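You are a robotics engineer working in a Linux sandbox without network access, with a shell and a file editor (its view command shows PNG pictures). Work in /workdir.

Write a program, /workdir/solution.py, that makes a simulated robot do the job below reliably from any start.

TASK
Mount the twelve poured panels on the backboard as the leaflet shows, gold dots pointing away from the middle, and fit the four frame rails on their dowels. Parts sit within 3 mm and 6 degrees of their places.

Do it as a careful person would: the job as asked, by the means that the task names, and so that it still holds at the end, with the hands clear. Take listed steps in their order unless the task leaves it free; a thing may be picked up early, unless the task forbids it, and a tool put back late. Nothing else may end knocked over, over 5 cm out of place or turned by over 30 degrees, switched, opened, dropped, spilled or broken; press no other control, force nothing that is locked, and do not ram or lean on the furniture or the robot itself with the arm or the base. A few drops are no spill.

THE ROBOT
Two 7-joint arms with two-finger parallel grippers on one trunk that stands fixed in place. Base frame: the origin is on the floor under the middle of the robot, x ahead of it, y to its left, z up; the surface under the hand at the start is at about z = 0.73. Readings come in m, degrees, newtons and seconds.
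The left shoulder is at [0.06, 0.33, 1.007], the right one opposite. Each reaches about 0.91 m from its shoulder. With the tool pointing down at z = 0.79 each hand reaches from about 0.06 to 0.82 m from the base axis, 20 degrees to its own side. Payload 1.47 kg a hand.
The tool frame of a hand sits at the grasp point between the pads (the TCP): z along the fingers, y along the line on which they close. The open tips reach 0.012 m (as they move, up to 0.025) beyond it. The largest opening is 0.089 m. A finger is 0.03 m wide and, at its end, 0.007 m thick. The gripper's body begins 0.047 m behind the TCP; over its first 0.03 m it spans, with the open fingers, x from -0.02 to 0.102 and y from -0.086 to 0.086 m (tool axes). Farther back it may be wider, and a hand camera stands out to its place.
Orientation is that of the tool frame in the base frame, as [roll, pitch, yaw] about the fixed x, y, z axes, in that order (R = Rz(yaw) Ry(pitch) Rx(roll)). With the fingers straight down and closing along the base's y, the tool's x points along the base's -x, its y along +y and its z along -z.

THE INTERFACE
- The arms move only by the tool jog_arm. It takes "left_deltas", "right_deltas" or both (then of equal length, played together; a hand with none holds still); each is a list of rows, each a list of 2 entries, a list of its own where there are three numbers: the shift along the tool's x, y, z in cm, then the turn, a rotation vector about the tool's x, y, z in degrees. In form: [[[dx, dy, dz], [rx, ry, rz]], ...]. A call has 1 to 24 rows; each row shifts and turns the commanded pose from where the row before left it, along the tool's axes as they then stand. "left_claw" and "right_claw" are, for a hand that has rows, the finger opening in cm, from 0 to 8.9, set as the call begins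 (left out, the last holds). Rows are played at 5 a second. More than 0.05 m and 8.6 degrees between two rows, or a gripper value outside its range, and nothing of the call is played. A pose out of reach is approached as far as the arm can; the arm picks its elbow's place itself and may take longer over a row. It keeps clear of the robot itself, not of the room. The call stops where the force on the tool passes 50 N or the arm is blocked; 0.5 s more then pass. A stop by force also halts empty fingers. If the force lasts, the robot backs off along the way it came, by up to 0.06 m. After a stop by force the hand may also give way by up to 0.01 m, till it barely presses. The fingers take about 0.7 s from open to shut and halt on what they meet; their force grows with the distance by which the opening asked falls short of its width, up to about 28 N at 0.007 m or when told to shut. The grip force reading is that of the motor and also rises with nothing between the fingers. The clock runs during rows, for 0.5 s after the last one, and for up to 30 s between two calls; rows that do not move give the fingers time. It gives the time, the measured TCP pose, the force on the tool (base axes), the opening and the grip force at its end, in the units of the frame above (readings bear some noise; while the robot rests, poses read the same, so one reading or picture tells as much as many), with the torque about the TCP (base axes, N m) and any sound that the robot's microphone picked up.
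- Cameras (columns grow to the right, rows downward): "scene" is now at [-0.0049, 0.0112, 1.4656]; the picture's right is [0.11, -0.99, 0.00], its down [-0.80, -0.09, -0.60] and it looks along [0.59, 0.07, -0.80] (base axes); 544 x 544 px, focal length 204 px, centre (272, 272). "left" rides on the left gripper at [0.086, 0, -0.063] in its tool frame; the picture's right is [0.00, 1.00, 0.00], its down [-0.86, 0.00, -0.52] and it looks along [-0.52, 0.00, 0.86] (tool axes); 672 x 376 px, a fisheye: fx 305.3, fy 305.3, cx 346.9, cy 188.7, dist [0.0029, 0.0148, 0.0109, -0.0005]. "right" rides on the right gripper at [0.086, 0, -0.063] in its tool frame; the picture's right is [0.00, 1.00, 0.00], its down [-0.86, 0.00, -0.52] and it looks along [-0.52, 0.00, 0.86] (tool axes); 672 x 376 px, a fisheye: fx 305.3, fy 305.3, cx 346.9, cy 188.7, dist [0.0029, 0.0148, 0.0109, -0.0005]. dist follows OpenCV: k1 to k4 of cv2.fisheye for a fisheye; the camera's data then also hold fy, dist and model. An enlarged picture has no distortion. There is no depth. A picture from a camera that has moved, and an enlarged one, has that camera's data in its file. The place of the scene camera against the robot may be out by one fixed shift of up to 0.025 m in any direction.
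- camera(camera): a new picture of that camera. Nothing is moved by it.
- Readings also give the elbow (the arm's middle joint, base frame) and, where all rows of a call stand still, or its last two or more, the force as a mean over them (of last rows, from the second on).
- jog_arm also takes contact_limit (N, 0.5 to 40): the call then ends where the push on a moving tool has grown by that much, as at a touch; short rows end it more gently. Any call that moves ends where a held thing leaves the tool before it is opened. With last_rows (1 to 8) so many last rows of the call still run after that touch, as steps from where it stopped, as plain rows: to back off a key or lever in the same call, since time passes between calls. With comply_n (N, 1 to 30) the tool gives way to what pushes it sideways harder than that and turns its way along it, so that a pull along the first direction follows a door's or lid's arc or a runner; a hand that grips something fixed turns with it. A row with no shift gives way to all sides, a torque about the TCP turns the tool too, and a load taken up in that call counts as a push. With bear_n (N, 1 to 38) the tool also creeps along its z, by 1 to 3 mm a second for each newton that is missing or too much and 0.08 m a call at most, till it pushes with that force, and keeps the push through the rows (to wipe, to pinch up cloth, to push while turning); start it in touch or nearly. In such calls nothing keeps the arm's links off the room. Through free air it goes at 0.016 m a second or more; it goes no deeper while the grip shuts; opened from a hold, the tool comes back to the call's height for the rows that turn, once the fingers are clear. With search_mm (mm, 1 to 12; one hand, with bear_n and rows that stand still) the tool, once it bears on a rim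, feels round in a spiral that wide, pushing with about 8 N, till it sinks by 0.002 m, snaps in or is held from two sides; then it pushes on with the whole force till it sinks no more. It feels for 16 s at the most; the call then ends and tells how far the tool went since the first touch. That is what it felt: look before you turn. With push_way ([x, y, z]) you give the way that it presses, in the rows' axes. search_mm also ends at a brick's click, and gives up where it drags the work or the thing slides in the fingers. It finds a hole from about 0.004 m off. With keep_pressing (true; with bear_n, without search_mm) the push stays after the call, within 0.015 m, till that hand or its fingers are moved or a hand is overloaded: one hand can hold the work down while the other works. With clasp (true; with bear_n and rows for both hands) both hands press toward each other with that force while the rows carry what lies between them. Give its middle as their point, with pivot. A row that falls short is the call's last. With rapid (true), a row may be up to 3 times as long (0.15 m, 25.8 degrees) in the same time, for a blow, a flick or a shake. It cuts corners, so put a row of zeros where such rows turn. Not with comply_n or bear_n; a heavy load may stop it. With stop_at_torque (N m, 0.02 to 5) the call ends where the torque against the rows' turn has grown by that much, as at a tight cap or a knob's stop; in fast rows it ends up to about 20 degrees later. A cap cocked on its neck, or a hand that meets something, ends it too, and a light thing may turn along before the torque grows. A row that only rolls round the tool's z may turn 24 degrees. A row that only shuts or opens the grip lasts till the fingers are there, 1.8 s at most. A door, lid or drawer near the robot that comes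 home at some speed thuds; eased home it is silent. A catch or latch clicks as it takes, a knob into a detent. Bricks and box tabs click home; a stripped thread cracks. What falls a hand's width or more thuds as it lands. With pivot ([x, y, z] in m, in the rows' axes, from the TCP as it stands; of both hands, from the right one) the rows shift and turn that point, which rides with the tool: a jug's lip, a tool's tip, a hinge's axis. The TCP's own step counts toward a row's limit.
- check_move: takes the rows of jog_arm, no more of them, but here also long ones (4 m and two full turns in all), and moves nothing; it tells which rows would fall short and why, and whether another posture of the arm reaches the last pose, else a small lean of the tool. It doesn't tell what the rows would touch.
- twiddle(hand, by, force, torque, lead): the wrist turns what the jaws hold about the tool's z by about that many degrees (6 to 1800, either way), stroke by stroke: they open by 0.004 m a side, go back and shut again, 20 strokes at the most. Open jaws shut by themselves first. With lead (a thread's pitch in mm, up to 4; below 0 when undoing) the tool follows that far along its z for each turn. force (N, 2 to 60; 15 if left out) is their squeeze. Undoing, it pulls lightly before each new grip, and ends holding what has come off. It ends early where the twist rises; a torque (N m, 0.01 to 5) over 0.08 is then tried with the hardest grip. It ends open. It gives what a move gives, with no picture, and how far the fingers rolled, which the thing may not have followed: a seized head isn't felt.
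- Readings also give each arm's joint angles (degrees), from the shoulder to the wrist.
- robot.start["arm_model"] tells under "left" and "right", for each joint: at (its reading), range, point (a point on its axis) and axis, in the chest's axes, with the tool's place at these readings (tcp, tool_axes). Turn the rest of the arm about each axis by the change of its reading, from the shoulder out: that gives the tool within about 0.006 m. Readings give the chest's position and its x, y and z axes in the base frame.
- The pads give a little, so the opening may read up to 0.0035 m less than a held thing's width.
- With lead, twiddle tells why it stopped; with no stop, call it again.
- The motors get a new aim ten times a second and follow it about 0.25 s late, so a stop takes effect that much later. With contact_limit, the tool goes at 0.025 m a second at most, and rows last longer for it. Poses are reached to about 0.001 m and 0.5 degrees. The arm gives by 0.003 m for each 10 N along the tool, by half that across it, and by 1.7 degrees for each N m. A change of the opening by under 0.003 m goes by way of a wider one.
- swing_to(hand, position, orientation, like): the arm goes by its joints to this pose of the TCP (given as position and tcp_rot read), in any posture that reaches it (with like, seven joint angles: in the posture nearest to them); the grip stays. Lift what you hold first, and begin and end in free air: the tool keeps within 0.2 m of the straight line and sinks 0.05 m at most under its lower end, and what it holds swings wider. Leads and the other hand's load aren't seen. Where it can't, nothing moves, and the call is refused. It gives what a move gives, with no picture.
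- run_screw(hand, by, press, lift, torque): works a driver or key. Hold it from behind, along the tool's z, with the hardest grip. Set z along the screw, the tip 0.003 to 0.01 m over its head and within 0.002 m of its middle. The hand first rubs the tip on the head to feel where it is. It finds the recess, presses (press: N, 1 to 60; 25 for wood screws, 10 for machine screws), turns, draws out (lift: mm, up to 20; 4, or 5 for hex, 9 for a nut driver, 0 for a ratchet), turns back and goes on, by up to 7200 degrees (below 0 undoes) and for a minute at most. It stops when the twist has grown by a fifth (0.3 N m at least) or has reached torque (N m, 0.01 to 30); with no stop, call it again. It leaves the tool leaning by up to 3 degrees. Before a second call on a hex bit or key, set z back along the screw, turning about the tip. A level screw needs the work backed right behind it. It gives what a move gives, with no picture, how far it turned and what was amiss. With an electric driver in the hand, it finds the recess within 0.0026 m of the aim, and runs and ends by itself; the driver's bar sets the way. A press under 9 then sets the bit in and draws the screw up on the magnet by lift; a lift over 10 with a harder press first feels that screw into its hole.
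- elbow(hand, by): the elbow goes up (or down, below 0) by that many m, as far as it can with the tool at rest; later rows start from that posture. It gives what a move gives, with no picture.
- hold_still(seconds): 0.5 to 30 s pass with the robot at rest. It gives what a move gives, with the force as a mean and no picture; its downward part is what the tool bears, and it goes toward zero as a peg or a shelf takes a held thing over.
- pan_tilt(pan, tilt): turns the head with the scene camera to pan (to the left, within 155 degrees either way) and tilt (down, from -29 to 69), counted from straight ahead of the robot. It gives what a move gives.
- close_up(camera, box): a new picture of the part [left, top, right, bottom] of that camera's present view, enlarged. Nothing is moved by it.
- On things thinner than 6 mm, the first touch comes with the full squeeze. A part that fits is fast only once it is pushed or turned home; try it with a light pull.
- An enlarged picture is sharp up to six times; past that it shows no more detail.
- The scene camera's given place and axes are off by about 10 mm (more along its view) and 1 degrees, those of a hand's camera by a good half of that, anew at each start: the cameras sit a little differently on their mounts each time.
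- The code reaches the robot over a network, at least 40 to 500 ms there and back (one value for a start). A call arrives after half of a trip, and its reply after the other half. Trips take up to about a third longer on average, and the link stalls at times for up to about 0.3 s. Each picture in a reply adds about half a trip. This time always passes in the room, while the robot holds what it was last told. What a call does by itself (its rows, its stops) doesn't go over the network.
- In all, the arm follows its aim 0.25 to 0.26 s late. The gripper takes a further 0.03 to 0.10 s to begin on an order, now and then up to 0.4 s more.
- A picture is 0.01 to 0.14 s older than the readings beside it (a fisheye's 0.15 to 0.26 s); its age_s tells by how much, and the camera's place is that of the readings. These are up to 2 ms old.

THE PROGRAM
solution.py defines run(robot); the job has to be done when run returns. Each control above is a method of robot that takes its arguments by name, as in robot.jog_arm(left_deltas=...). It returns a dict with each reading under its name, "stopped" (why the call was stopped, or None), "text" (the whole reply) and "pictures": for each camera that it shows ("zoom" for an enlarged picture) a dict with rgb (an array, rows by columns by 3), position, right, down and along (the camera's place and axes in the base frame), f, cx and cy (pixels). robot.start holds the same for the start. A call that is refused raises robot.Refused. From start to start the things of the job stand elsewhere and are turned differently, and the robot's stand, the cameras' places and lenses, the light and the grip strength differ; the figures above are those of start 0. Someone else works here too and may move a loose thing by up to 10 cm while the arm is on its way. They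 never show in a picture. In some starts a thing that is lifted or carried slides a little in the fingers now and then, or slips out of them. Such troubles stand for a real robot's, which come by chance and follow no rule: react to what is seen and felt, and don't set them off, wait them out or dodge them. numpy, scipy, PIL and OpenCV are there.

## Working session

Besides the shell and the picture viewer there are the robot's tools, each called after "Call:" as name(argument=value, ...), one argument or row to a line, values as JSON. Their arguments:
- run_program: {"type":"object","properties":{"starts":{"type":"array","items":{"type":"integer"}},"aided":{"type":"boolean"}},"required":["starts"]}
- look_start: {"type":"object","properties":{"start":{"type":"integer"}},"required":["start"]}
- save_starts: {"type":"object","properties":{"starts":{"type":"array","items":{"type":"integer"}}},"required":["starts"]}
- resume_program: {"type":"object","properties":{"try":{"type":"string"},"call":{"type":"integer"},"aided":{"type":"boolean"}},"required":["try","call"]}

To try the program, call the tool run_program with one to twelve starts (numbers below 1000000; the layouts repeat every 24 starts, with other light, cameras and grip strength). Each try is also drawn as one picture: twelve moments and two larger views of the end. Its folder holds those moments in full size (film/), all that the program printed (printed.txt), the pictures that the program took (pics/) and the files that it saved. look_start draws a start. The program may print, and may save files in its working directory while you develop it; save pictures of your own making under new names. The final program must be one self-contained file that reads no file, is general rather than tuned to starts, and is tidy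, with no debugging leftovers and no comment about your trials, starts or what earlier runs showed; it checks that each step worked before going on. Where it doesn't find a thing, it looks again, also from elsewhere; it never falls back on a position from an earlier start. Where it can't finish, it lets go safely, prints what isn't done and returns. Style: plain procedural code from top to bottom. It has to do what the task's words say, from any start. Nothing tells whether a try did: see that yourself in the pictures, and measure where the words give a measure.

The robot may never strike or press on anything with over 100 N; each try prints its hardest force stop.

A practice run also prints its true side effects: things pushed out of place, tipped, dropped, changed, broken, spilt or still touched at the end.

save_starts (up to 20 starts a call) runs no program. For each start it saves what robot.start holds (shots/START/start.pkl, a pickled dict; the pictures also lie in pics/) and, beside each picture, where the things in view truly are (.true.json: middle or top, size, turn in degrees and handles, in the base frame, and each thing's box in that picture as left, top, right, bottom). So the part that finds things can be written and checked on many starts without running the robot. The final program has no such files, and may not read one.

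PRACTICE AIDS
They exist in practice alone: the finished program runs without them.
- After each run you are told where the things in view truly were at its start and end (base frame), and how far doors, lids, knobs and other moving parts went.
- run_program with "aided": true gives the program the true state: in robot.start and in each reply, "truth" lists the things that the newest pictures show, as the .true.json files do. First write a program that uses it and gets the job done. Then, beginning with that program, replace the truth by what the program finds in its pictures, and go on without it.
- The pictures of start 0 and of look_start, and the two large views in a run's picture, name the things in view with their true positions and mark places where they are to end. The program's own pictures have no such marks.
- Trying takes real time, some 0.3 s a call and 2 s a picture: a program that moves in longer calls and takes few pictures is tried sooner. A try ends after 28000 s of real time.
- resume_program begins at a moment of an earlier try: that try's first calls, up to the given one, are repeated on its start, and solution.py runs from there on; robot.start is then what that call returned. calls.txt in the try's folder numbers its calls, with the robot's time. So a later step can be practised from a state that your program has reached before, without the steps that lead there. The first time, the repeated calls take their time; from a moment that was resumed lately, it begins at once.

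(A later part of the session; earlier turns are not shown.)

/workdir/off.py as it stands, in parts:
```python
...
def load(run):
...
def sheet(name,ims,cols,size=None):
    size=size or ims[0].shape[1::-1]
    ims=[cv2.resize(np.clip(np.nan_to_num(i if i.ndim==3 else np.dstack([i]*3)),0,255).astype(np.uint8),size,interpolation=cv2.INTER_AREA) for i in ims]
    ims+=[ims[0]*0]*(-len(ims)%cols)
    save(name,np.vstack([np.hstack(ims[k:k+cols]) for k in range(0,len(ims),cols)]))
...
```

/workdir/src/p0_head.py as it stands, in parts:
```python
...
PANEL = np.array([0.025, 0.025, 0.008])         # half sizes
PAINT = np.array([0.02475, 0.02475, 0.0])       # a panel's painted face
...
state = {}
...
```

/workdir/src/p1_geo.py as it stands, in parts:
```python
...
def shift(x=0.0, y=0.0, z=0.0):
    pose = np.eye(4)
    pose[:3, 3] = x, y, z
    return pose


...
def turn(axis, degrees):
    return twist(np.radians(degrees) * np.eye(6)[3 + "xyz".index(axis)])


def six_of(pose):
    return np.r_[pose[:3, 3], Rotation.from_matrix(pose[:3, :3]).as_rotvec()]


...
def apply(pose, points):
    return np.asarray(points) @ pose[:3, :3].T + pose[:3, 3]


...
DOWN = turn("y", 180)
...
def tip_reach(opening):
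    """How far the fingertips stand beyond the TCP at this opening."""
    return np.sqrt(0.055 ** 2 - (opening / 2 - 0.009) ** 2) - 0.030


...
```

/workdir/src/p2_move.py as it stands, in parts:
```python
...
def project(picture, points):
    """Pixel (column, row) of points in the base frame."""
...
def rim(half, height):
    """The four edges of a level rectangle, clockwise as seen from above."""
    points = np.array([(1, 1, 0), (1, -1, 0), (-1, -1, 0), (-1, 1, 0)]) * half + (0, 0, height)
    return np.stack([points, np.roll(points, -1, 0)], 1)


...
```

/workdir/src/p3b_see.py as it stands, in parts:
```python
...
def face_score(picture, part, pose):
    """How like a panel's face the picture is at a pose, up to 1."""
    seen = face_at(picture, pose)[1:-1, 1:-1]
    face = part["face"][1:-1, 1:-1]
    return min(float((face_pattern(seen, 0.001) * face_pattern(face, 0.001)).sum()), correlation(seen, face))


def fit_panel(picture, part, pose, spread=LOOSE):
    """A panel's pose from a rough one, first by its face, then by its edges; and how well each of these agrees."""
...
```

```bash
cd /workdir && cat off.py build.sh; cat runs/012_start24/log.txt | cut -c1-200 | head -n 50
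```

```text
import sys,pickle,time,glob
SRC=sorted(glob.glob('/workdir/src/p*.py'))
for f in SRC+['/workdir/devlib.py']: exec(compile(open(f).read(),f,'exec'))
np.set_printoptions(suppress=True,linewidth=160,precision=4)
def load(run):
    d=glob.glob(f'/workdir/runs/{run}*')[0]; R=pickle.load(open(d+'/rec.pkl','rb')); n=int(d.split('start')[-1])
    st=pickle.load(open(f'/workdir/shots/{n%24}/start.pkl','rb'))
    state.clear(); state.update(reply=st,parts=[]); learn_arms(st); learn_cameras(st)
    state.update(R['state'])
    for p in R['pics']:
        p['rgb']=cv2.imdecode(p.pop('png'),1); p['smooth']={}
        p['pose']=p['base']@state['mount'][p['camera']]
    R['n']=n
    if 'balance' not in R['state']:
        for c in ('left','right','scene'):
            g=[]
            for p in R['pics']:
                if p['camera']==c and p['tag']=='cal':
                    g.append(np.nanmedian(sample(cv2.blur(p['rgb'].astype(np.float32),(9,9)),project(p,apply(state['board'],CELLS[:8]-(PITCH/2,0,0)))),0))
            if g: state['balance'][c]=g[-1].mean()/g[-1]
    if 'faces' in R:
        for p,f in zip(state['parts'],R['faces']): p['face']=f
    return R
def save(name,im): cv2.imwrite('/workdir/v/'+name+'.png',np.clip(np.nan_to_num(im),0,255).astype(np.uint8)[...,::-1] if im.ndim==3 else np.clip(np.nan_to_num(im),0,255).astype(np.uint8))
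def sheet(name,ims,cols,size=None):
    size=size or ims[0].shape[1::-1]
    ims=[cv2.resize(np.clip(np.nan_to_num(i if i.ndim==3 else np.dstack([i]*3)),0,255).astype(np.uint8),size,interpolation=cv2.INTER_AREA) for i in ims]
    ims+=[ims[0]*0]*(-len(ims)%cols)
    save(name,np.vstack([np.hstack(ims[k:k+cols]) for k in range(0,len(ims),cols)]))
def recal(R):
    P=[p for p in R['pics'] if p['tag']=='cal']
    for c in HANDS:
        p=[p for p in P if p['camera']==c][0]; state['mount'][c]=inv(p['base'])@camera_pose(p)
    state['mount']['scene']=np.eye(4)
    for p in P: p['pose']=p['base']@state['mount'][p['camera']]
    P=[p for p in P if shows_board(p)]; m=fit_cameras(P)
    for p in R['pics']: p['pose']=p['base']@state['mount'][p['camera']]; p['smooth']={}
    return m
def perr(pose,t):
    yaw=np.degrees(np.arctan2(pose[1,0]-pose[0,1],pose[0,0]+pose[1,1]))
    e=(yaw-t['yaw']-(0 if 'rail' in t['name'] else 90)+180)%360-180
    if 'rail' in t['name']: e=(np.degrees(np.arctan2(pose[1,0],pose[0,0]))-t['yaw']+90)%180-90
    return np.r_[1000*(pose[:3,3]-t['centre']),e,tilt_of(pose),t['tilt']].round(1)

RUNS=['009_start44','009_start46']+['011_start%d'%n for n in (41,30,39,31,28,33)]
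TILES=((0.42,-0.14),(0.42,0.08),(0.17,0.08),(0.17,-0.14),(-0.17,-0.14),(-0.17,0.08),(-0.42,0.08),(-0.42,-0.14))
def rerr(pose,R):
    t=min([t for t in R['truth'] if 'rail' in t['name']],key=lambda t:norm(pose[:3,3]-t['centre']))
    e=1000*(pose[:3,3]-t['centre']); ax=pose[:3,0]
    return f"{t['name'][:5]} al{e@ax:5.1f} ac{e@np.cross([0,0,1],ax):5.1f} z{e[2]:5.1f} yaw{perr(pose,t)[3]:5.1f} tilt {tilt_of(pose):3.0f}/{t['tilt']:3.0f}"
cd /workdir; cat src/p*.py rec.py $1 > solution.py; python -m pyflakes solution.py 2>/dev/null | grep -v redefinition | head; python -c "import ast;ast.parse(open('solution.py').read())"; date
    96 board [495.1, 49.7, 751.1, -0.0, -0.0, -0.1] True
   106 leaflet [280.6, -4.2, 98.9, -3.4, -59.9, -5.7]
   152 survey 8 pic 21 missing []
   152 PLAN panel 1 of row 1 [318.8, -347.1, 751.2, 1.9, -2.0, -123.3] right cost 0.4 lean -0 off [-7.0, 0.0, 17.6] roll 0 slant 0 open 0.064 0s
   188   see 21 [0.3, -1.3, -2.3, -2.3, 0.1, -0.4] [0.8, 0.9]
   200   load 22 [-0.2, -0.2, 0.9, -0.5, -0.3, -0.5] [0.8, 1.0] 0.05
   211   load 23 [0.2, 0.1, -0.3, 0.7, 0.1, 0.6] [0.8, 1.0] 0.05
   218      jog_arm {'contact_limit': 6} stopped in row 2 (right hand): the force on the tool changed by as much as was asked; the commanded pose now l F [-0.1, 1.0, 2.3] z 0.7771 
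   220      jog_arm {'bear_n': 12, 'comply_n': 3} None F [-3.7, -3.6, 11.4] z 0.7768 
   220   short [0.2, 0.2, -0.6, 0.1, -0.0, 0.4]
   220   short [0.2, 0.2, -0.6, 0.1, -0.0, 0.4]
   226   see 24 [0.8, -0.1, 0.9, -0.2, -0.2, 0.1] [0.9, 1.0]
   226   DONE panel 1 of row 1 [1.0, 0.1, 0.4, -0.1, -0.3, 0.6]
   226 PLAN panel 2 of row 1 [316.1, 427.5, 757.3, -1.6, -0.2, -84.1] left cost 0.0 lean -0 off [0.0, 0.0, 17.6] roll 0 slant 0 open 0.064 0s
   239   see 25 [-1.8, -0.4, -7.1, 1.4, 1.1, -0.2] [0.9, 1.0]
   251   load 26 [-7.0, 2.4, 7.6, 0.9, -6.0, 1.3] [0.9, 0.6] 0.0498
   260   load 27 [-0.6, 0.3, 0.8, 0.2, -0.4, 0.1] [0.9, 0.6] 0.0498
   266      jog_arm {'contact_limit': 6} stopped in row 11 (left hand): the force on the tool changed by as much as was asked; the commanded pose now l F [-0.1, -0.7, 0.9] z 0.7891 
   268      jog_arm {'bear_n': 12, 'comply_n': 3} None F [-0.7, 0.5, 10.3] z 0.7885 
   268   short [1.8, -0.8, 2.7, -0.5, 0.0, -0.5]
   268   short [1.8, -0.8, 2.7, -0.5, 0.0, -0.5]
   275   see 28 [-2.2, 12.1, 4.9, -14.7, -0.3, 1.0] [0.7, 0.9]
   275 PLAN panel 2 of row 1 [558.9, 93.0, 766.7, -15.2, -0.2, 0.4] left cost 0.0 lean -0 off [0.0, 0.0, 17.6] roll 0 slant 0 open 0.064 0s
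   279   see 29 [-0.1, 0.6, -0.4, 1.1, 0.1, 0.0] [0.7, 1.0]
   290   load 30 [-1.6, 0.2, 2.1, 0.9, -2.5, 0.1] [0.8, 0.8] 0.05
   296   load 31 [-3.0, 1.0, 3.5, -0.6, -1.7, 0.6] [0.8, 0.8] 0.05
   302      jog_arm {'contact_limit': 6} stopped in row 9 (left hand): the force on the tool changed by as much as was asked; the commanded pose now li F [0.2, 1.0, 0.9] z 0.7892 
   304      jog_arm {'bear_n': 12, 'comply_n': 3} None F [1.5, -1.8, 2.3] z 0.7807 
   304   short [0.2, -2.4, -1.8, -0.5, -0.0, -0.5]
   304   short [0.2, -2.4, -1.8, -0.5, -0.0, -0.5]
   310   see 32 [-0.8, 4.5, 3.1, 0.9, -0.1, 0.9] [0.9, 1.0]
   310   DONE panel 2 of row 1 [-0.6, 2.1, 1.2, 0.4, -0.1, 0.4]
   310 PLAN panel 3 of row 1 [466.5, -300.3, 752.9, -0.2, -1.1, -3.8] right cost 0.0 lean -0 off [0.0, -0.0, 17.6] roll 0 slant 0 open 0.064 0s
   323   see 33 [-1.1, 0.3, -3.5, 0.2, 0.7, -0.1] [0.9, 0.8]
   336   load 34 [-1.3, -0.2, 1.4, -0.3, -0.7, -0.7] [0.9, 0.9] 0.0497
   345   load 35 [0.0, 0.1, -0.0, 0.4, 0.0, 0.6] [0.9, 1.0] 0.0497
   353      jog_arm {'contact_limit': 6} stopped in row 2 (right hand): the force on the tool changed by as much as was asked; the commanded pose now l F [-0.5, 1.2, 0.9] z 0.7774 
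   354      jog_arm {'bear_n': 12, 'comply_n': 3} None F [-0.7, -0.5, 10.6] z 0.7773 
   354   short [0.4, 0.7, -0.9, 0.2, -0.2, -0.2]
   354   short [0.4, 0.7, -0.9, 0.2, -0.2, -0.2]
   361   see 36 [0.4, 0.3, 1.5, 0.2, 0.1, -0.2] [0.9, 1.0]
   361   DONE panel 3 of row 1 [0.8, 1.0, 0.6, 0.4, -0.1, -0.4]
   361 PLAN panel 4 of row 1 [647.8, 383.7, 744.4, -2.2, 10.3, -36.3] left cost 0.0 lean -0 off [0.0, 0.0, 17.6] roll 0 slant 0 open 0.064 0s
   375 TROUBLE <run_path>.Trouble: it isn't where it was ['fill', 'advance', 'pick_up', 'g', 'see_again'] pic 37 [0.3, 0.1]
   380 survey 1 pic 39 missing []
   380 PLAN panel 4 of row 1 [664.7, 305.2, 739.4, 0.6, 0.5, -47.1] left cost 0.0 lean -0 off [-0.0, 0.0, 17.6] roll 0 slant 0 open 0.064 0s
   386   see 39 [-0.9, -0.3, -0.9, -0.4, -0.7, -0.2] [0.9, 0.9]
   398   load 40 [0.2, -0.1, 1.0, -0.2, -0.2, 0.1] [0.8, 0.9] 0.05
   409   load 41 [-3.1, -0.8, 3.4, 0.3, -2.2, 0.2] [0.7, 0.5] 0.05
   416      jog_arm {'contact_limit': 6} stopped in row 12 (left hand): the force on the tool changed by as much as was asked; the commanded pose now l F [2.6, 0.1, 1.4] z 0.7858 
```

```bash
cd /workdir && grep -v "jog_arm {'contact_limit': 6}" runs/012_start27/log.txt | uniq | cut -c1-190 | awk '{print}' | head -n 150
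```

```text
   110 board [545.0, 50.0, 751.6, 0.0, -0.0, -0.1] True
   122 leaflet [269.2, 13.2, 99.1, -0.1, -59.8, -0.5]
   180 survey 8 pic 21 missing []
   180 PLAN panel 1 of row 1 [549.2, -377.8, 756.8, -0.7, -2.0, 13.4] right cost 0.4 lean 10 off [-1.3, 0.0, 19.9] roll 0 slant 0 open 0.064 0s
   215   see 21 [-2.5, -1.5, -7.1, 0.2, 2.2, -0.0] [0.9, 1.0]
   226   load 22 [-0.5, 0.8, 1.3, 1.3, 0.3, -0.2] [0.7, 1.0] 0.0499
   233      swing_to {} stopped (right hand): the held thing left the tool; the commanded pose is now the measured one F [-0.4, -0.5, 1.2] z 0.823 
   233 TROUBLE <run_path>.Trouble: the right hand was stopped: stopped (right hand): the held thing left the tool; the commanded pose is now the measured one ['fill', 'advance', 'seat', 'car
   251 survey 1 pic 24 missing ['panel 1 of row 1']
   302 survey 4 pic 28 missing []
   302 PLAN panel 1 of row 1 [584.9, -3.9, 766.8, 0.6, -14.9, 2.8] left cost 0.0 lean -0 off [-0.0, 0.0, 17.6] roll 0 slant 0 open 0.064 0s
   320   see 28 [-1.6, -0.7, -0.0, 0.1, 0.7, 0.4] [0.9, 1.0]
   334   load 29 [-8.8, 2.9, 3.4, 8.4, 4.1, 13.2] [0.6, 0.3] 0.05
   334 TROUBLE <run_path>.Trouble: it can't be set down as it is held ['fill', 'advance', 'seat', 'carry'] pic 29 None
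   340      jog_arm {'contact_limit': 4} stopped in row 16 (left hand): the force on the tool changed by as much as was asked; the commanded pose now l F [0.0, 0.0, -0.2] z 0.7834 
   347 PLAN panel 1 of row 1 [590.9, -2.9, 765.1, -5.8, -10.5, -10.7] left cost 0.0 lean -0 off [0.0, -0.0, 17.6] roll 0 slant 0 open 0.064 0s
   353   see 30 [-4.0, -1.9, 2.6, 7.9, -5.2, 13.1] [0.8, 1.0]
   368   load 31 [-0.3, -0.4, 0.7, 0.2, -0.7, 0.0] [0.7, 1.0] 0.05
   377   load 32 [-0.1, 0.0, 0.1, 0.0, 0.0, 0.1] [0.8, 1.0] 0.05
   388      jog_arm {'bear_n': 12, 'comply_n': 3} None F [-2.9, 0.2, 11.1] z 0.7773 
   388   short [0.5, 0.1, -0.7, 0.1, 0.2, 0.2]
   395   see 33 [0.9, 0.2, 1.6, 0.3, -0.4, 0.0] [0.9, 1.0]
   395   DONE panel 1 of row 1 [1.4, 0.3, 1.0, 0.3, -0.2, 0.2]
   395 PLAN panel 2 of row 1 [599.4, 315.5, 748.0, 1.8, -0.1, 92.3] left cost 0.7 lean -0 off [0.0, -0.0, 20.6] roll 0 slant 0 open 0.064 0s
   400   see 34 [-0.2, -0.2, 1.0, -1.5, 1.7, -0.1] [0.9, 1.0]
   412   load 35 [-0.6, -0.3, -0.3, 0.4, 0.0, -0.0] [0.9, 1.0] 0.0498
   419   load 36 [0.2, 0.0, -0.2, 0.1, 0.2, 0.2] [0.9, 1.0] 0.0498
   432      jog_arm {'bear_n': 12, 'comply_n': 3} None F [-2.2, 0.5, 11.6] z 0.779 
   432   short [0.5, 0.0, -0.7, 0.0, 0.0, -0.0]
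   439   see 37 [0.8, 0.9, 1.7, -0.1, -0.3, -0.1] [0.9, 1.0]
   439   DONE panel 2 of row 1 [1.3, 1.0, 1.0, -0.0, -0.3, -0.1]
   439 PLAN panel 3 of row 1 [376.6, -374.8, 749.6, 0.6, 1.9, -11.0] right cost 0.0 lean -0 off [0.0, -0.0, 17.6] roll 0 slant 0 open 0.064 0s
   453   see 38 [0.5, -0.7, -0.6, -0.0, -1.0, -0.0] [0.9, 1.0]
   467   load 39 [-0.2, 0.4, -0.7, -0.2, 0.5, -0.3] [0.8, 1.0] 0.0502
   481   load 40 [-0.1, 0.0, 0.1, -0.1, 0.2, -0.3] [0.9, 0.9] 0.0502
   491      jog_arm {'bear_n': 12, 'comply_n': 3} None F [-1.0, -1.0, 10.9] z 0.7761 
   491   short [0.9, 0.5, -0.5, 0.0, 0.3, -0.3]
   498   see 41 [0.7, -0.3, 1.2, 0.6, -0.4, -0.5] [0.9, 1.0]
   498   DONE panel 3 of row 1 [1.6, 0.2, 0.6, 0.6, -0.1, -0.8]
   498 PLAN panel 4 of row 1 [700.3, 350.2, 746.4, -11.7, 6.1, -126.4] left cost 0.0 lean -0 off [-0.0, -0.0, 17.6] roll 0 slant 0 open 0.064 0s
   520   see 42 [0.1, 0.4, -1.8, 0.7, 0.2, -0.1] [0.9, 1.0]
   535   load 43 [1.0, -0.4, 0.1, -0.1, -0.7, 0.0] [0.8, 0.9] 0.0502
   553   load 44 [-0.3, 0.1, 0.3, 0.2, -0.3, 0.1] [0.7, 1.0] 0.0502
   566      jog_arm {'bear_n': 12, 'comply_n': 3} None F [-1.5, 1.9, 11.6] z 0.7771 
   566   short [0.8, -0.0, -0.5, -0.2, 0.0, 0.3]
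   574   see 45 [-0.4, -0.6, 1.3, -0.0, 0.0, 0.1] [0.8, 1.0]
   574   DONE panel 4 of row 1 [0.4, -0.6, 0.8, -0.2, 0.1, 0.4]
   574 PLAN panel 1 of row 2 [631.0, -215.7, 751.7, 2.2, 1.4, -123.4] right cost 0.0 lean -0 off [0.0, 0.0, 17.6] roll 0 slant 0 open 0.064 0s
   592   see 46 [1.0, 1.2, -1.4, 0.8, -2.4, 0.1] [0.8, 1.0]
   606   load 47 [-4.4, 2.6, 5.3, 1.4, -4.5, 1.8] [0.7, 0.7] 0.0501
   618   load 48 [1.8, -1.2, 2.6, -0.8, 2.3, -1.2] [0.7, 0.8] 0.0501
   629      jog_arm {'bear_n': 12, 'comply_n': 3} None F [0.4, -2.1, 7.1] z 0.7833 
   629   short [0.5, -1.5, -2.0, -0.2, -0.4, -0.2]
   637   see 49 [-1.1, 4.2, 3.2, -2.6, 0.3, 0.1] [0.8, 1.0]
   637 PLAN panel 1 of row 2 [544.5, 148.7, 760.8, -2.8, -0.1, -0.1] left cost 0.0 lean -0 off [-0.0, 0.0, 17.6] roll 0 slant 0 open 0.064 0s
   654   see 50 [-1.2, -2.0, -0.3, 2.8, 0.0, 0.1] [0.8, 1.0]
   666   load 51 [-0.1, -0.4, 1.2, -0.4, -0.8, -0.0] [0.6, 1.0] 0.0499
   672   load 52 [0.0, -0.0, -0.0, -0.0, 0.0, 0.0] [0.6, 0.9] 0.0499
   682      jog_arm {'bear_n': 12, 'comply_n': 3} None F [-2.9, 1.7, 12.0] z 0.7779 
   682   short [-0.7, -0.3, -0.5, -0.0, -0.5, 0.1]
   690   see 53 [-0.7, 0.1, 1.6, -0.2, 0.4, 0.1] [0.8, 1.0]
   690   DONE panel 1 of row 2 [-1.4, -0.2, 1.0, -0.2, -0.1, 0.2]
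   690 PLAN panel 2 of row 2 [336.9, 433.0, 751.9, -0.7, -0.2, 66.2] left cost 0.0 lean -0 off [-0.0, 0.0, 17.6] roll 0 slant 0 open 0.064 0s
   699   see 54 [-1.2, 0.6, -1.8, 0.8, 0.1, 0.1] [0.8, 0.9]
   714   load 55 [0.1, 0.0, 0.9, 1.7, -1.3, 0.0] [0.7, 0.8] 0.0502
   725   load 56 [-3.1, -1.1, 3.3, -0.0, -2.3, -0.1] [0.7, 0.8] 0.0502
   735      jog_arm {'bear_n': 12, 'comply_n': 3} None F [-0.8, 1.5, 11.2] z 0.7804 
   735   short [3.0, -0.7, -1.2, 0.2, -0.2, 0.1]
   743   see 57 [-4.6, 0.9, 2.4, -0.1, 0.5, 0.7] [0.9, 1.0]
   743   DONE panel 2 of row 2 [-1.6, 0.2, 1.2, 0.2, 0.3, 0.9]
   743 PLAN panel 3 of row 2 [651.7, -380.6, 750.2, 1.6, 0.7, 101.3] right cost 0.0 lean -0 off [0.0, 0.0, 17.6] roll 0 slant 0 open 0.064 0s
   761   see 58 [-0.1, 0.7, 0.3, -1.5, 0.8, -0.1] [0.9, 0.8]
   775   load 59 [-1.5, 0.5, 0.2, -0.3, -0.6, -0.6] [0.7, 0.9] 0.05
   788   load 60 [0.4, 0.0, -0.3, 0.0, -0.2, 0.4] [0.7, 0.9] 0.05
   803      jog_arm {'bear_n': 12, 'comply_n': 3} None F [-2.3, -0.8, 11.6] z 0.7767 
   803   short [0.7, 0.7, -0.5, 0.3, -0.1, 0.1]
   811   see 61 [0.1, 0.4, 1.4, -0.3, 0.6, -0.1] [0.8, 0.9]
   811   DONE panel 3 of row 2 [0.7, 1.1, 0.9, -0.0, 0.5, 0.0]
   811 PLAN panel 4 of row 2 [595.5, 443.8, 752.1, -0.4, -0.0, 5.9] left cost 0.0 lean -0 off [-0.0, -0.0, 17.6] roll 0 slant 0 open 0.064 0s
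   825   see 62 [0.0, -0.7, -1.9, 0.1, -0.3, 0.0] [0.7, 1.0]
   840   load 63 [-1.0, -0.6, 0.8, -0.8, -0.3, -0.1] [0.8, 0.9] 0.05
   853   load 64 [-2.7, -1.0, 2.8, -0.2, -1.7, -0.4] [0.7, 0.7] 0.05
   861      jog_arm {'bear_n': 12, 'comply_n': 3} None F [-2.0, 1.3, 12.1] z 0.7882 
   861   short [1.4, -1.0, 7.3, 0.1, -0.0, 0.1]
   863   load 65 [0.3, 0.0, -0.2, -0.1, -0.0, -0.2] [0.7, 0.8] 0.05
   870   load 66 [2.0, 0.9, -2.3, 0.2, 1.5, 0.3] [0.7, 0.9] 0.05
   881      jog_arm {'bear_n': 12, 'comply_n': 3} None F [-0.7, 1.6, 10.2] z 0.7778 
   881   short [1.4, -0.3, -0.6, 0.1, 0.1, 0.1]
   888   see 67 [-0.3, -0.6, 1.5, -0.1, 0.2, -0.3] [0.8, 1.0]
   888   DONE panel 4 of row 2 [1.1, -0.9, 0.9, 0.0, 0.3, -0.3]
   888 PLAN panel 1 of row 3 [413.1, 395.4, 752.7, -0.3, 3.8, 0.3] left cost 0.0 lean -0 off [0.0, 0.0, 17.6] roll 0 slant 0 open 0.064 0s
   898   see 68 [-0.2, 0.5, -2.4, 0.3, -3.8, -0.3] [0.9, 1.0]
   912   load 69 [-1.2, -0.5, 1.0, -0.2, -0.5, -0.5] [0.8, 1.0] 0.05
   922   load 70 [0.0, 0.1, -0.1, 0.3, -0.0, 0.1] [0.8, 1.0] 0.05
   932      jog_arm {'bear_n': 12, 'comply_n': 3} None F [-1.1, 1.0, 9.3] z 0.7779 
   932   short [0.1, 0.1, -0.3, -0.2, -0.0, 0.2]
   940   see 71 [-0.4, 0.7, 1.6, 0.5, 0.1, -0.3] [0.9, 1.0]
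   940   DONE panel 1 of row 3 [-0.3, 0.8, 1.3, 0.3, 0.0, -0.1]
   940 PLAN panel 2 of row 3 [699.3, -301.7, 745.7, 10.8, 5.0, 120.4] right cost 0.0 lean -0 off [-0.0, 0.0, 17.6] roll 0 slant 0 open 0.064 0s
   958   see 72 [-1.4, -0.3, -0.6, -0.0, 1.3, -0.6] [0.6, 0.9]
   973 TROUBLE <run_path>.Trouble: it doesn't lie in the fingers as it should ['fill', 'advance', 'pick_up', 'g', 'check_load'] pic 73 [0.5, 0.4]
   978   load 74 [0.2, 0.6, 7.7, 0.3, -0.8, 0.2] [0.7, 1.0] 0.0496
   983      jog_arm {'contact_limit': 4} stopped in row 17 (right hand): the force on the tool changed by as much as was asked; the commanded pose now  F [-0.4, 0.6, -0.4] z 0.7746 
   983   short [-0.2, -0.0, -0.3, 0.1, 0.1, -0.4]
   990 PLAN panel 2 of row 3 [630.8, -243.8, 749.3, -0.0, 0.1, 89.5] right cost 0.0 lean -0 off [-0.0, 0.0, 17.6] roll 0 slant 0 open 0.064 0s
   994   see 75 [-1.0, -0.2, 0.9, -0.7, 0.8, 0.3] [0.7, 1.0]
  1008   load 76 [-0.1, 0.5, 0.8, -0.1, -1.9, 0.1] [0.7, 0.9] 0.0501
  1021   load 77 [0.1, 0.0, -0.2, -0.1, 0.1, -0.1] [0.6, 1.0] 0.0501
  1034      jog_arm {'bear_n': 12, 'comply_n': 3} None F [-3.6, -0.8, 11.2] z 0.7775 
  1034   short [0.5, 0.3, -0.4, -0.1, -0.3, 0.1]
  1041   see 78 [-0.6, -0.1, 1.4, 0.1, 0.3, -0.1] [0.8, 1.0]
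  1041   DONE panel 2 of row 3 [-0.1, 0.3, 1.1, -0.0, 0.0, -0.0]
  1041 PLAN panel 3 of row 3 [464.2, 498.3, 749.2, -15.3, -11.6, -75.3] left cost 0.0 lean -0 off [-0.0, 0.0, 17.6] roll 0 slant 0 open 0.064 0s
  1056   see 79 [-2.1, 0.1, -2.0, 0.4, 0.3, -0.6] [0.6, 0.8]
  1071   load 80 [-0.2, -0.5, 0.0, -0.3, -0.4, -0.0] [0.6, 0.9] 0.0501
  1085   load 81 [0.6, 0.1, -0.5, 0.3, 0.4, 0.3] [0.8, 0.9] 0.0501
  1095      jog_arm {'bear_n': 12, 'comply_n': 3} None F [-3.5, 1.3, 11.9] z 0.7763 
  1095   short [0.5, -0.1, -0.4, -0.0, -0.2, -0.2]
  1103   see 82 [-1.1, 0.3, 1.5, 0.2, 0.5, 0.2] [0.9, 1.0]
  1103   DONE panel 3 of row 3 [-0.5, 0.2, 1.1, 0.1, 0.4, 0.0]
  1103 PLAN panel 4 of row 3 [516.0, -299.7, 754.5, -1.2, -1.0, 76.4] right cost 0.0 lean -0 off [0.0, -0.0, 17.6] roll 0 slant 0 open 0.064 0s
  1116   see 83 [1.4, 1.6, -3.7, 1.4, 2.9, -0.4] [0.8, 0.9]
  1131   load 84 [-2.1, 0.6, 1.7, 0.1, 3.2, 0.0] [0.8, 0.8] 0.0502
  1141   load 85 [-2.3, 1.0, 3.2, 0.2, -2.3, 0.3] [0.6, 0.7] 0.0502
  1151      jog_arm {'bear_n': 12, 'comply_n': 3} None F [-2.9, -1.1, 7.8] z 0.7856 
  1151   short [-1.8, -0.2, 3.7, -0.3, 0.6, 0.2]
  1159   see 86 [3.7, 0.6, -2.8, 0.7, -0.8, -0.1] [0.8, 1.0]
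  1159   DONE panel 4 of row 3 [1.8, 0.5, 0.9, 0.4, -0.2, 0.1]
  1159 PLAN long rail [359.4, -114.4, 754.9, -0.2, 0.3, 90.1] left cost 3.2 lean 10 off [51.7, 0.0, 30.2] roll 0 slant 0 open 0.032 7s
  1190   measure 88 [-0.8, -0.4, 0.8, -0.1, -0.4, -0.1] [0.5, 0.4, 0.9, 0.6, 0.9, 0.7]
  1190 PLAN long rail [359.8, -115.2, 755.7, 0.0, -0.1, 90.0] left cost 3.2 lean -10 off [51.7, -0.0, 30.2] roll 0 slant 0 open 0.032 7s
  1202   see 89 [0.1, 0.1, -0.5, 0.1, 0.3, 0.0] [0.8, 0.9]
  1216   load 91 [0.5, -0.3, -1.2, -0.0, 0.4, -0.1] [0.9, 0.3, 0.8, 0.6] 0.018
  1216 TROUBLE <run_path>.Trouble: it can't be set down as it is held ['fill', 'advance', 'seat', 'carry'] pic 91 None
  1219   load 93 [-0.6, 0.1, -0.2, -0.0, -0.3, 0.0] [0.9, 0.4, 0.8, 0.7] 0.018
  1225      jog_arm {'contact_limit': 4} stopped in row 19 (left hand): the force on the tool changed by as much as was asked; the commanded pose now l F [-0.1, 0.2, 0.6] z 0.7851 
  1225   short [0.4, -0.5, 0.9, 0.2, 0.3, -0.3]
  1232 PLAN long rail [333.4, -113.4, 756.5, -0.1, 0.4, 89.7] right cost 3.2 lean 10 off [-51.7, 0.0, 30.2] roll 0 slant 0 open 0.032 6s
  1260   measure 95 [-0.4, -0.1, -1.5, -0.0, -0.3, 0.1] [0.6, 0.5, 0.9, 0.8, 0.9, 0.8]
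  1260 PLAN long rail [333.5, -113.9, 755.1, 0.2, 0.1, 89.8] right cost 3.2 lean 10 off [-51.7, 0.0, 30.2] roll 0 slant 0 open 0.032 7s
  1273   see 96 [0.0, -0.3, -0.1, 0.0, -0.1, -0.0] [0.7, 0.6]
  1286   load 98 [-0.0, 0.5, 1.7, 0.0, -0.1, -0.0] [0.9, 0.0, 0.8, 0.8] 0.0178
  1298   load 100 [-0.2, 0.0, 0.4, 0.0, 0.0, 0.0] [0.9, 0.0, 0.8, 0.8] 0.0178
  1312      jog_arm {'bear_n': 12, 'comply_n': 3} None F [-1.7, -1.8, 9.6] z 0.7955 
  1312   short [0.0, -0.4, -2.5, -0.1, 0.0, -0.1]
  1320   see 101 [-0.1, 0.2, 0.3, -0.1, 0.5, -0.1] [0.8, 0.7]
  1320   DONE long rail [-0.0, -0.2, -2.2, -0.1, 0.5, -0.2]
  1320 PLAN short rail [529.8, 250.0, 755.3, -0.0, -0.1, 0.0] left cost 3.0 lean -10 off [-26.7, 0.0, 30.2] roll 0 slant 0 open 0.032 3s
  1347   measure 103 [0.4, 0.1, -0.2, 0.0, 0.2, -0.0] [0.6, 0.3, 1.0, 0.8, 1.0, 0.9]
  1347 PLAN short rail [530.2, 250.1, 755.1, -0.0, 0.1, -0.0] left cost 3.0 lean -10 off [-26.7, 0.0, 30.2] roll 0 slant 0 open 0.032 3s
```

```bash
cd /workdir && sed -n 50,110p runs/012_start24/log.txt | grep -v "jog_arm {'contact_limit': 6}" | uniq | cut -c1-190
```

```text
   418      jog_arm {'bear_n': 12, 'comply_n': 3} None F [-1.3, 3.3, 10.3] z 0.7771 
   418   short [2.3, -0.3, -4.1, -0.2, -1.0, 0.1]
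   425   see 42 [-4.5, 1.1, 5.4, 0.3, 1.4, 0.3] [0.9, 1.0]
   425   DONE panel 4 of row 1 [-2.3, 0.9, 1.2, 0.1, 0.3, 0.4]
   425 PLAN panel 1 of row 2 [597.4, -370.5, 755.4, 2.9, -2.8, -51.2] right cost 0.0 lean -0 off [-0.0, 0.0, 17.6] roll 0 slant 0 open 0.064 0s
   436   see 43 [0.6, -1.9, -5.7, -3.4, 2.3, -0.6] [0.9, 0.9]
   448   load 44 [-2.2, 1.3, 3.6, 0.9, -3.2, 1.2] [0.7, 0.6] 0.05
   459   load 45 [-0.1, -0.3, 0.1, -0.5, -0.1, -0.6] [0.7, 0.5] 0.05
   468      jog_arm {'bear_n': 12, 'comply_n': 3} None F [-1.8, -2.5, 11.0] z 0.7767 
   468   short [2.0, 2.0, -3.8, -0.1, -0.7, -0.5]
   475   see 46 [-3.8, -1.4, 4.4, -0.2, 0.9, 0.4] [0.9, 1.0]
   475   DONE panel 1 of row 2 [-1.9, 0.6, 0.6, -0.3, 0.2, -0.1]
   475 PLAN panel 2 of row 2 [473.6, 334.5, 758.2, -5.9, 0.9, 96.2] left cost 0.0 lean -0 off [-0.0, -0.0, 17.6] roll 0 slant 0 open 0.064 0s
   487   see 47 [3.8, -1.7, -9.0, 3.4, -4.8, 0.5] [0.8, 0.9]
   499   load 48 [0.6, -0.3, -0.1, -0.6, -0.6, -0.1] [0.7, 1.0] 0.05
   505   load 49 [0.0, 0.0, 0.0, 0.1, 0.1, 0.2] [0.8, 1.0] 0.05
   510      jog_arm {'bear_n': 12, 'comply_n': 3} None F [-1.9, 0.8, 9.1] z 0.7811 
   510   short [0.1, -0.2, 4.5, -0.2, -1.1, -0.1]
   512   load 50 [-0.0, 0.1, -0.1, 0.2, 0.2, 0.0] [0.8, 0.9] 0.05
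   517   load 51 [0.1, 0.0, -0.0, 0.0, -0.1, 0.0] [0.8, 1.0] 0.05
   526      jog_arm {'bear_n': 12, 'comply_n': 3} None F [-1.3, 0.7, 10.6] z 0.7763 
   526   short [-0.2, -0.0, -0.2, 0.3, 0.1, 0.1]
   532   see 52 [0.4, -0.6, 1.0, -0.2, 0.1, -0.0] [0.8, 0.9]
   532   DONE panel 2 of row 2 [0.2, -0.6, 0.8, 0.1, 0.2, 0.0]
   532 PLAN panel 3 of row 2 [397.9, -211.4, 753.3, -9.7, 2.4, -0.5] right cost 0.0 lean -0 off [0.0, 0.0, 17.6] roll 0 slant 0 open 0.064 0s
   542   see 53 [0.2, 1.7, -3.4, 9.7, -2.4, 0.1] [0.9, 1.0]
   551   load 54 [-1.0, -0.1, 1.0, -0.2, -0.3, -0.2] [0.7, 0.8] 0.0499
   558   load 55 [0.2, 0.1, -0.0, 0.1, -0.3, 0.2] [0.7, 1.0] 0.0499
   569      jog_arm {'bear_n': 12, 'comply_n': 3} None F [-2.5, -1.0, 10.3] z 0.7771 
   569   short [0.2, 0.7, -0.6, -0.1, 0.1, -0.0]
   576   see 56 [0.5, 0.7, 1.2, 0.0, -0.5, 0.1] [0.8, 1.0]
   576   DONE panel 3 of row 2 [0.7, 1.3, 0.6, -0.0, -0.4, 0.1]
   576 PLAN panel 4 of row 2 [553.6, 305.3, 751.9, -0.1, -1.2, -124.4] left cost 0.0 lean -0 off [0.0, -0.0, 17.6] roll 0 slant 0 open 0.064 0s
   587   see 57 [0.8, -0.4, -1.9, -0.7, 0.4, 0.0] [0.9, 1.0]
   599   load 58 [-3.3, -1.2, 4.3, -0.9, -3.3, -0.8] [0.7, 0.7] 0.0499
   606   load 59 [5.3, 1.0, -3.1, 0.6, -1.0, 0.7] [0.5, 0.8] 0.0499
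   615      jog_arm {'bear_n': 12, 'comply_n': 3} None F [-0.7, 3.5, 13.5] z 0.7765 
   615   short [2.4, 0.5, -1.2, 0.0, 0.4, 0.3]
   622   see 60 [-1.3, 0.2, 2.1, -0.1, -0.4, -0.2] [0.9, 1.0]
   622   DONE panel 4 of row 2 [1.1, 0.8, 0.9, -0.0, -0.0, 0.0]
   622 PLAN panel 1 of row 3 [417.1, 498.7, 747.4, -5.6, 18.5, 141.7] left cost 0.0 lean -0 off [0.0, -0.0, 17.6] roll 0 slant 0 open 0.064 0s
   630   see 61 [1.4, -1.1, -0.0, -0.4, 0.5, 0.1] [0.9, 1.0]
   642   load 62 [-0.4, -0.1, 1.1, -0.2, 0.4, 0.1] [0.8, 0.9] 0.0502
   650   load 63 [-0.2, -0.1, 0.2, -0.3, -0.1, -0.3] [0.8, 1.0] 0.0502
   659      jog_arm {'bear_n': 12, 'comply_n': 3} None F [-0.9, 2.1, 9.7] z 0.7775 
   659   short [0.4, 0.5, -0.5, -0.2, -0.0, -0.1]
   665   see 64 [0.9, -0.2, 1.5, 0.2, 0.3, -0.3] [0.9, 0.9]
```

```bash
cd /workdir && export OMP_NUM_THREADS=1 OPENBLAS_NUM_THREADS=1 && grep -v "jog_arm {'contact_limit': 6}" runs/012_start27/log.txt | uniq | cut -c1-190 | tail -n +151 | grep -v "no way\|NONE" | head -70; cat > t1.py <<'E'
exec(open('off.py').read())
R=load('012_start24')
P=R['pics']
ims=[]
for k in (22,26,27,31,41,44,58,59):
    im=P[k]['rgb'].copy(); cv2.putText(im,str(k),(10,40),0,1.2,(255,255,0),2); ims.append(im); print(k,im.shape,P[k]['f'])
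sheet('a',ims,4,(400,320))
E
python t1.py
```

```text
  1356   see 104 [-0.2, -0.2, -0.6, -0.0, -0.3, 0.1] [0.8, 0.9]
  1369   load 106 [0.2, -0.3, -0.9, -0.0, 0.4, 0.0] [0.9, 0.9, 0.6, 0.8] 0.0177
  1369 TROUBLE <run_path>.Trouble: it can't be set down as it is held ['fill', 'advance', 'seat', 'carry'] pic 106 None
  1381   load 108 [-0.7, -0.0, -0.2, -0.0, 0.1, 0.0] [0.9, 0.9, 0.8, 0.8] 0.0177
  1387      jog_arm {'contact_limit': 4} stopped in row 19 (left hand): the force on the tool changed by as much as was asked; the commanded pose now l F [-0.5, 0.5, -0.7] z 0.785 
  1387   short [-0.3, 0.2, 0.3, 0.1, 0.2, 0.3]
  1394 PLAN short rail [520.7, 416.2, 755.9, 0.1, 0.2, 0.3] left cost 3.0 lean -10 off [26.7, -0.0, 30.2] roll 0 slant 0 open 0.032 2s
  1407   measure 110 [-0.3, 0.2, -0.8, -0.2, -0.2, -0.1] [0.6, 0.3, 1.0, 0.9, 1.0, 0.9]
  1407 PLAN short rail [520.5, 416.4, 755.1, -0.1, -0.0, 0.1] left cost 3.0 lean -10 off [-26.7, 0.0, 30.2] roll 0 slant 0 open 0.032 1s
  1418   see 111 [0.2, -0.1, -0.4, 0.2, -0.4, 0.1] [0.8, 0.9]
  1433   load 113 [-1.2, -0.4, 2.9, -0.1, 4.8, 0.0] [0.9, 0.9, 0.8, 0.9] 0.0181
  1439      swing_to {} stopped (left hand): the held thing left the tool; the commanded pose is now the measured one F [0.0, -0.2, -0.3] z 0.8685 
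  1439 TROUBLE <run_path>.Trouble: the left hand was stopped: stopped (left hand): the held thing left the tool; the commanded pose is now the measured one ['fill', 'advance', 'seat', 'carry
  1449 survey 1 pic 115 missing []
  1449 PLAN short rail [488.7, 323.0, 754.8, 0.2, -0.3, 40.3] left cost 3.0 lean 10 off [-26.7, 0.0, 30.2] roll 0 slant 0 open 0.032 2s
  1472   measure 116 [0.4, -0.6, 0.2, -0.4, 0.3, 0.2] [0.2, 0.5, 1.0, 0.9, 1.0, 0.9]
  1472 PLAN short rail [489.4, 322.8, 755.0, -0.3, -0.1, 40.5] left cost 3.0 lean -10 off [-26.7, 0.0, 30.2] roll 0 slant 0 open 0.032 2s
  1479   see 117 [-0.1, -0.1, -0.5, 0.1, -0.3, 0.1] [0.9, 0.9]
  1494   load 119 [-1.1, -0.4, -0.0, 0.0, 0.3, 0.0] [0.9, 0.9, 0.4, 0.9] 0.018
  1506   load 121 [0.4, 0.1, 0.6, -0.0, 0.3, -0.0] [0.6, 0.8, 0.6, 0.7] 0.018
  1518      jog_arm {'bear_n': 12, 'comply_n': 3} None F [-2.3, -0.6, 9.5] z 0.7946 
  1518   short [-0.6, -0.7, -1.7, 0.1, 0.1, 0.0]
  1526 TROUBLE <run_path>.Trouble: it isn't where it was ['fill', 'advance', 'g', 'see_again'] pic 122 [0.3, 0.4]
  1532 survey 1 pic 124 missing []
  1532 PLAN short rail [546.5, 190.5, 765.8, 0.6, 0.2, -0.2] left cost 3.0 lean 10 off [-26.7, 0.0, 30.2] roll 0 slant 0 open 0.032 3s
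  1554   measure 125 [-0.3, 0.4, -0.7, -0.4, -0.1, -0.0] [0.4, 0.4, 0.8, 0.6, 0.8, 0.6]
  1554 PLAN short rail [546.2, 190.9, 765.2, 0.3, 0.1, -0.2] left cost 3.3 lean -10 off [26.7, -0.0, 30.2] roll 0 slant 0 open 0.032 4s
  1564 TROUBLE <run_path>.Trouble: it isn't where it was ['fill', 'advance', 'pick_up', 'g', 'see_again'] pic 126 [0.3, 0.4]
  1572 survey 1 pic 128 missing []
  1572 PLAN short rail [545.8, 190.9, 765.5, -0.2, -0.2, -0.2] left cost 3.1 lean -10 off [-26.7, 0.0, 30.2] roll 0 slant 0 open 0.032 3s
  1594   measure 129 [-0.2, -0.1, -1.1, 0.4, 0.2, -0.0] [0.4, 0.4, 0.9, 0.6, 0.8, 0.6]
  1594 PLAN short rail [545.5, 190.7, 764.4, 0.2, -0.0, -0.2] left cost 3.5 lean -10 off [26.7, -0.0, 30.2] roll 0 slant 0 open 0.032 4s
  1604 TROUBLE <run_path>.Trouble: it isn't where it was ['fill', 'advance', 'pick_up', 'g', 'see_again'] pic 130 [0.3, 0.4]
  1610 survey 1 pic 132 missing []
  1610 PLAN short rail [545.9, 191.0, 765.5, -0.1, -0.2, -0.2] right cost 3.1 lean 10 off [-26.7, 0.0, 30.2] roll 0 slant 0 open 0.032 3s
  1645   measure 133 [0.4, -0.4, -0.8, 1.2, 0.2, 0.0] [0.4, 0.5, 0.9, 0.5, 0.9, 0.5]
  1645 PLAN short rail [546.3, 190.6, 764.7, 1.0, 0.1, -0.2] left cost 3.5 lean -10 off [26.7, -0.0, 30.2] roll 0 slant 0 open 0.032 4s
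  1669 TROUBLE <run_path>.Trouble: it isn't where it was ['fill', 'advance', 'pick_up', 'g', 'see_again'] pic 134 [0.3, 0.4]
  1675 survey 1 pic 136 missing []
  1675 PLAN short rail [545.4, 190.8, 765.4, -0.2, -0.2, -0.3] left cost 3.1 lean -10 off [-26.7, 0.0, 30.2] roll 0 slant 0 open 0.032 6s
  1701   measure 137 [0.8, -0.0, -0.7, 0.6, 0.2, 0.0] [0.5, 0.3, 0.8, 0.6, 0.9, 0.6]
  1701 PLAN short rail [546.2, 190.7, 764.7, 0.4, 0.0, -0.2] left cost 3.3 lean -10 off [26.7, -0.0, 30.2] roll 0 slant 0 open 0.032 4s
  1711 TROUBLE <run_path>.Trouble: it isn't where it was ['fill', 'advance', 'pick_up', 'g', 'see_again'] pic 138 [0.3, 0.5]
  1717 survey 1 pic 140 missing []
  1717 PLAN short rail [545.6, 191.2, 765.4, -0.2, -0.2, -0.3] left cost 3.0 lean -10 off [26.7, -0.0, 30.2] roll 0 slant 0 open 0.032 5s
  1745   measure 141 [0.3, -0.3, -0.7, 0.4, 0.3, 0.0] [0.4, 0.4, 0.8, 0.6, 0.8, 0.6]
  1745 PLAN short rail [545.8, 190.9, 764.7, 0.3, 0.0, -0.2] left cost 3.3 lean -10 off [26.7, -0.0, 30.2] roll 0 slant 0 open 0.032 4s
  1756 TROUBLE <run_path>.Trouble: it isn't where it was ['fill', 'advance', 'pick_up', 'g', 'see_again'] pic 142 [0.3, 0.4]
  1761 survey 1 pic 144 missing []
  1761 PLAN short rail [545.8, 190.8, 765.3, -0.2, -0.3, -0.2] left cost 3.0 lean -10 off [26.7, -0.0, 30.2] roll 0 slant 0 open 0.032 3s
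  1783   measure 145 [0.7, 0.0, -0.0, 0.5, 0.4, -0.0] [0.4, 0.3, 0.8, 0.7, 0.8, 0.6]
  1783 PLAN short rail [546.5, 190.8, 765.3, 0.3, 0.0, -0.2] left cost 3.4 lean -10 off [26.7, -0.0, 30.2] roll 0 slant 0 open 0.032 4s
  1794 TROUBLE <run_path>.Trouble: it isn't where it was ['fill', 'advance', 'pick_up', 'g', 'see_again'] pic 146 [0.3, 0.5]
  1801 survey 1 pic 148 missing []
  1801 PLAN short rail [546.0, 190.7, 765.3, -0.1, -0.4, -0.3] left cost 3.1 lean -10 off [26.7, -0.0, 30.2] roll 0 slant 0 open 0.032 3s
  1824   measure 149 [0.3, 0.0, -0.1, 0.4, 0.3, 0.1] [0.4, 0.3, 0.8, 0.6, 0.9, 0.6]
  1824 PLAN short rail [546.2, 190.8, 765.3, 0.3, -0.1, -0.2] left cost 3.3 lean -10 off [26.7, -0.0, 30.2] roll 0 slant 0 open 0.032 4s
  1834 TROUBLE <run_path>.Trouble: it isn't where it was ['fill', 'advance', 'pick_up', 'g', 'see_again'] pic 150 [0.3, 0.5]
  1839 survey 1 pic 152 missing []
  1839 PLAN short rail [545.7, 190.7, 765.4, -0.2, -0.2, -0.2] left cost 3.2 lean -10 off [-26.7, 0.0, 30.2] roll 0 slant 0 open 0.032 4s
  1864   measure 153 [0.6, -0.1, -0.4, 0.4, 0.1, -0.0] [0.5, 0.3, 0.9, 0.6, 0.8, 0.6]
  1864 PLAN short rail [546.2, 190.7, 765.0, 0.3, -0.1, -0.2] left cost 3.2 lean -10 off [26.7, -0.0, 30.2] roll 0 slant 0 open 0.032 4s
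  1874 TROUBLE <run_path>.Trouble: it isn't where it was ['fill', 'advance', 'pick_up', 'g', 'see_again'] pic 154 [0.3, 0.4]
  1880 survey 1 pic 156 missing []
  1880 PLAN short rail [545.6, 190.8, 765.3, -0.1, -0.3, -0.3] left cost 3.0 lean -10 off [26.7, -0.0, 30.2] roll 0 slant 0 open 0.032 3s
  1902   measure 157 [0.6, -0.1, -0.3, 0.5, 0.2, 0.1] [0.5, 0.3, 0.8, 0.6, 0.8, 0.6]
  1902 PLAN short rail [546.2, 190.7, 765.0, 0.4, -0.1, -0.2] left cost 3.2 lean -10 off [26.7, -0.0, 30.2] roll 0 slant 0 open 0.032 4s
  1912 TROUBLE <run_path>.Trouble: it isn't where it was ['fill', 'advance', 'pick_up', 'g', 'see_again'] pic 158 [0.3, 0.5]
  1918 survey 1 pic 160 missing []
  1918 PLAN short rail [545.6, 191.2, 765.4, -0.2, -0.3, -0.2] left cost 3.0 lean -10 off [26.7, -0.0, 30.2] roll 0 slant 0 open 0.032 4s
22 (672, 672, 3) 509.3
26 (672, 672, 3) 692.5
27 (672, 672, 3) 808.6
31 (672, 672, 3) 724.8
41 (672, 672, 3) 699.6
44 (672, 672, 3) 535.3
58 (672, 672, 3) 692.5
59 (672, 672, 3) 748.7
```

View /workdir/v/a.png

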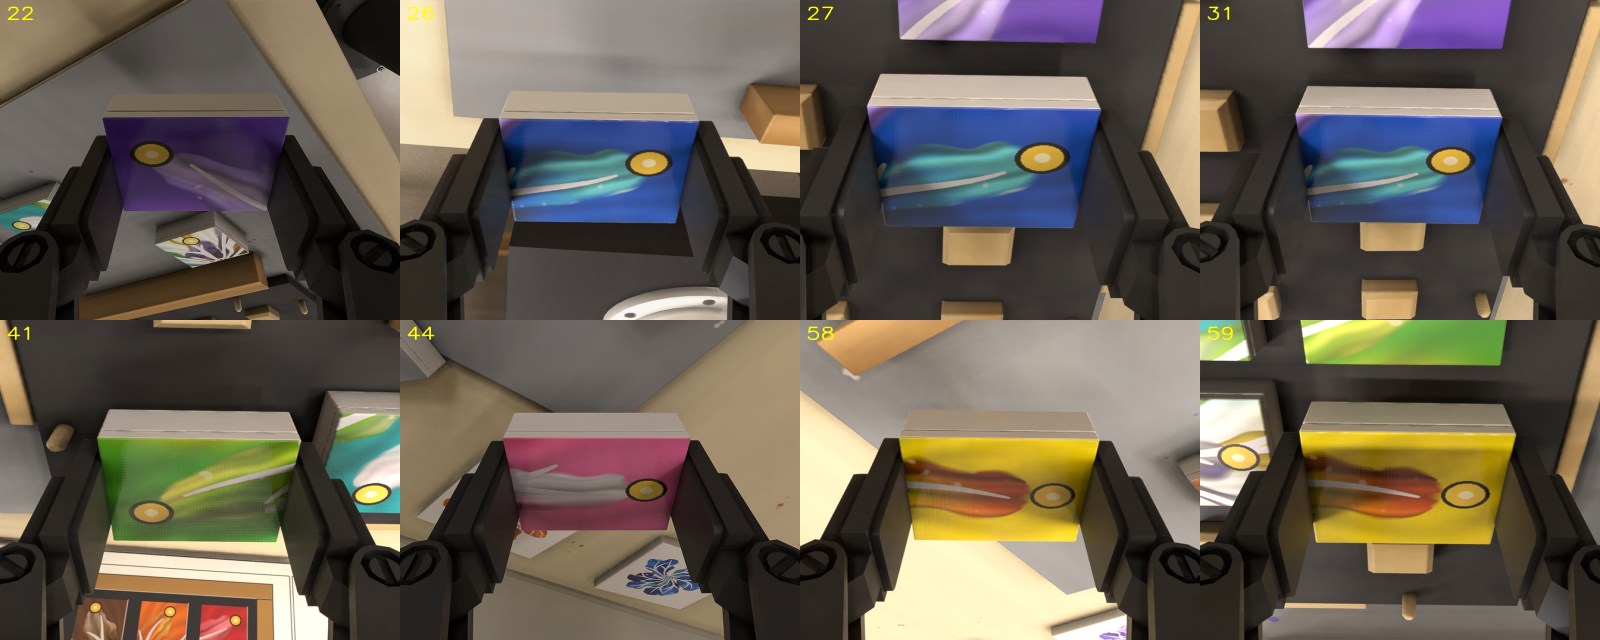

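```bash
cd /workdir && export OMP_NUM_THREADS=1 OPENBLAS_NUM_THREADS=1 && cat > t1.py <<'E'
exec(open('off.py').read())
R=load('012_start24')
P=R['pics']
ims=[]
def part_of(p): return [q for q in state['parts'] if q['name']==p['tag']][0]
def nominal(p):
    part=part_of(p); best=None
    for spin in (0,90,180,270):
        g=turn('z',spin)@shift(0,0,PANEL[2]-0.013)@DOWN@shift(z=-tip_reach(0.05))
        s=face_score(p,part,p['base']@inv(g))
        if best is None or s>best[0]: best=s,p['base']@inv(g)
    return best[1]
def draw(p,pose,col,im):
    for a,b in rim(PAINT,PANEL[2]):
        u=project(p,apply(pose,[a,b])); cv2.line(im,tuple(u[0].round().astype(int)),tuple(u[1].round().astype(int)),col,1)
for k in (26,27,41,44,58,59):
    p=P[k]; part=part_of(p); g=nominal(p)
    pose,f,e=fit_panel(p,part,g)
    print(k,(six_of(inv(p['base'])@pose@inv(inv(p['base'])@g))*[1e3,1e3,1e3,57,57,57]).round(1),round(f,2),round(e,2))
    im=p['rgb'].copy(); draw(p,g,(0,255,0),im); draw(p,pose,(255,0,0),im); ims.append(im[100:550,100:580])
sheet('a',ims,3)
E
python t1.py
```

```text
26 [-6.1  2.1  6.6  0.9 -5.3  1.3] 0.86 0.51
27 [-7.5  2.7  8.2  1.  -6.3  1.4] 0.86 0.59
41 [-8.8  2.6  9.8  8.3 -4.5 11.3] 0.78 0.44
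44 [-2.2  1.2  3.6  0.8 -3.1  1.2] 0.75 0.56
58 [-3.3 -1.2  4.3 -0.9 -3.3 -0.7] 0.73 0.71
59 [-0.  -0.2  0.9 -0.2 -1.3 -0.1] 0.64 1.0
```

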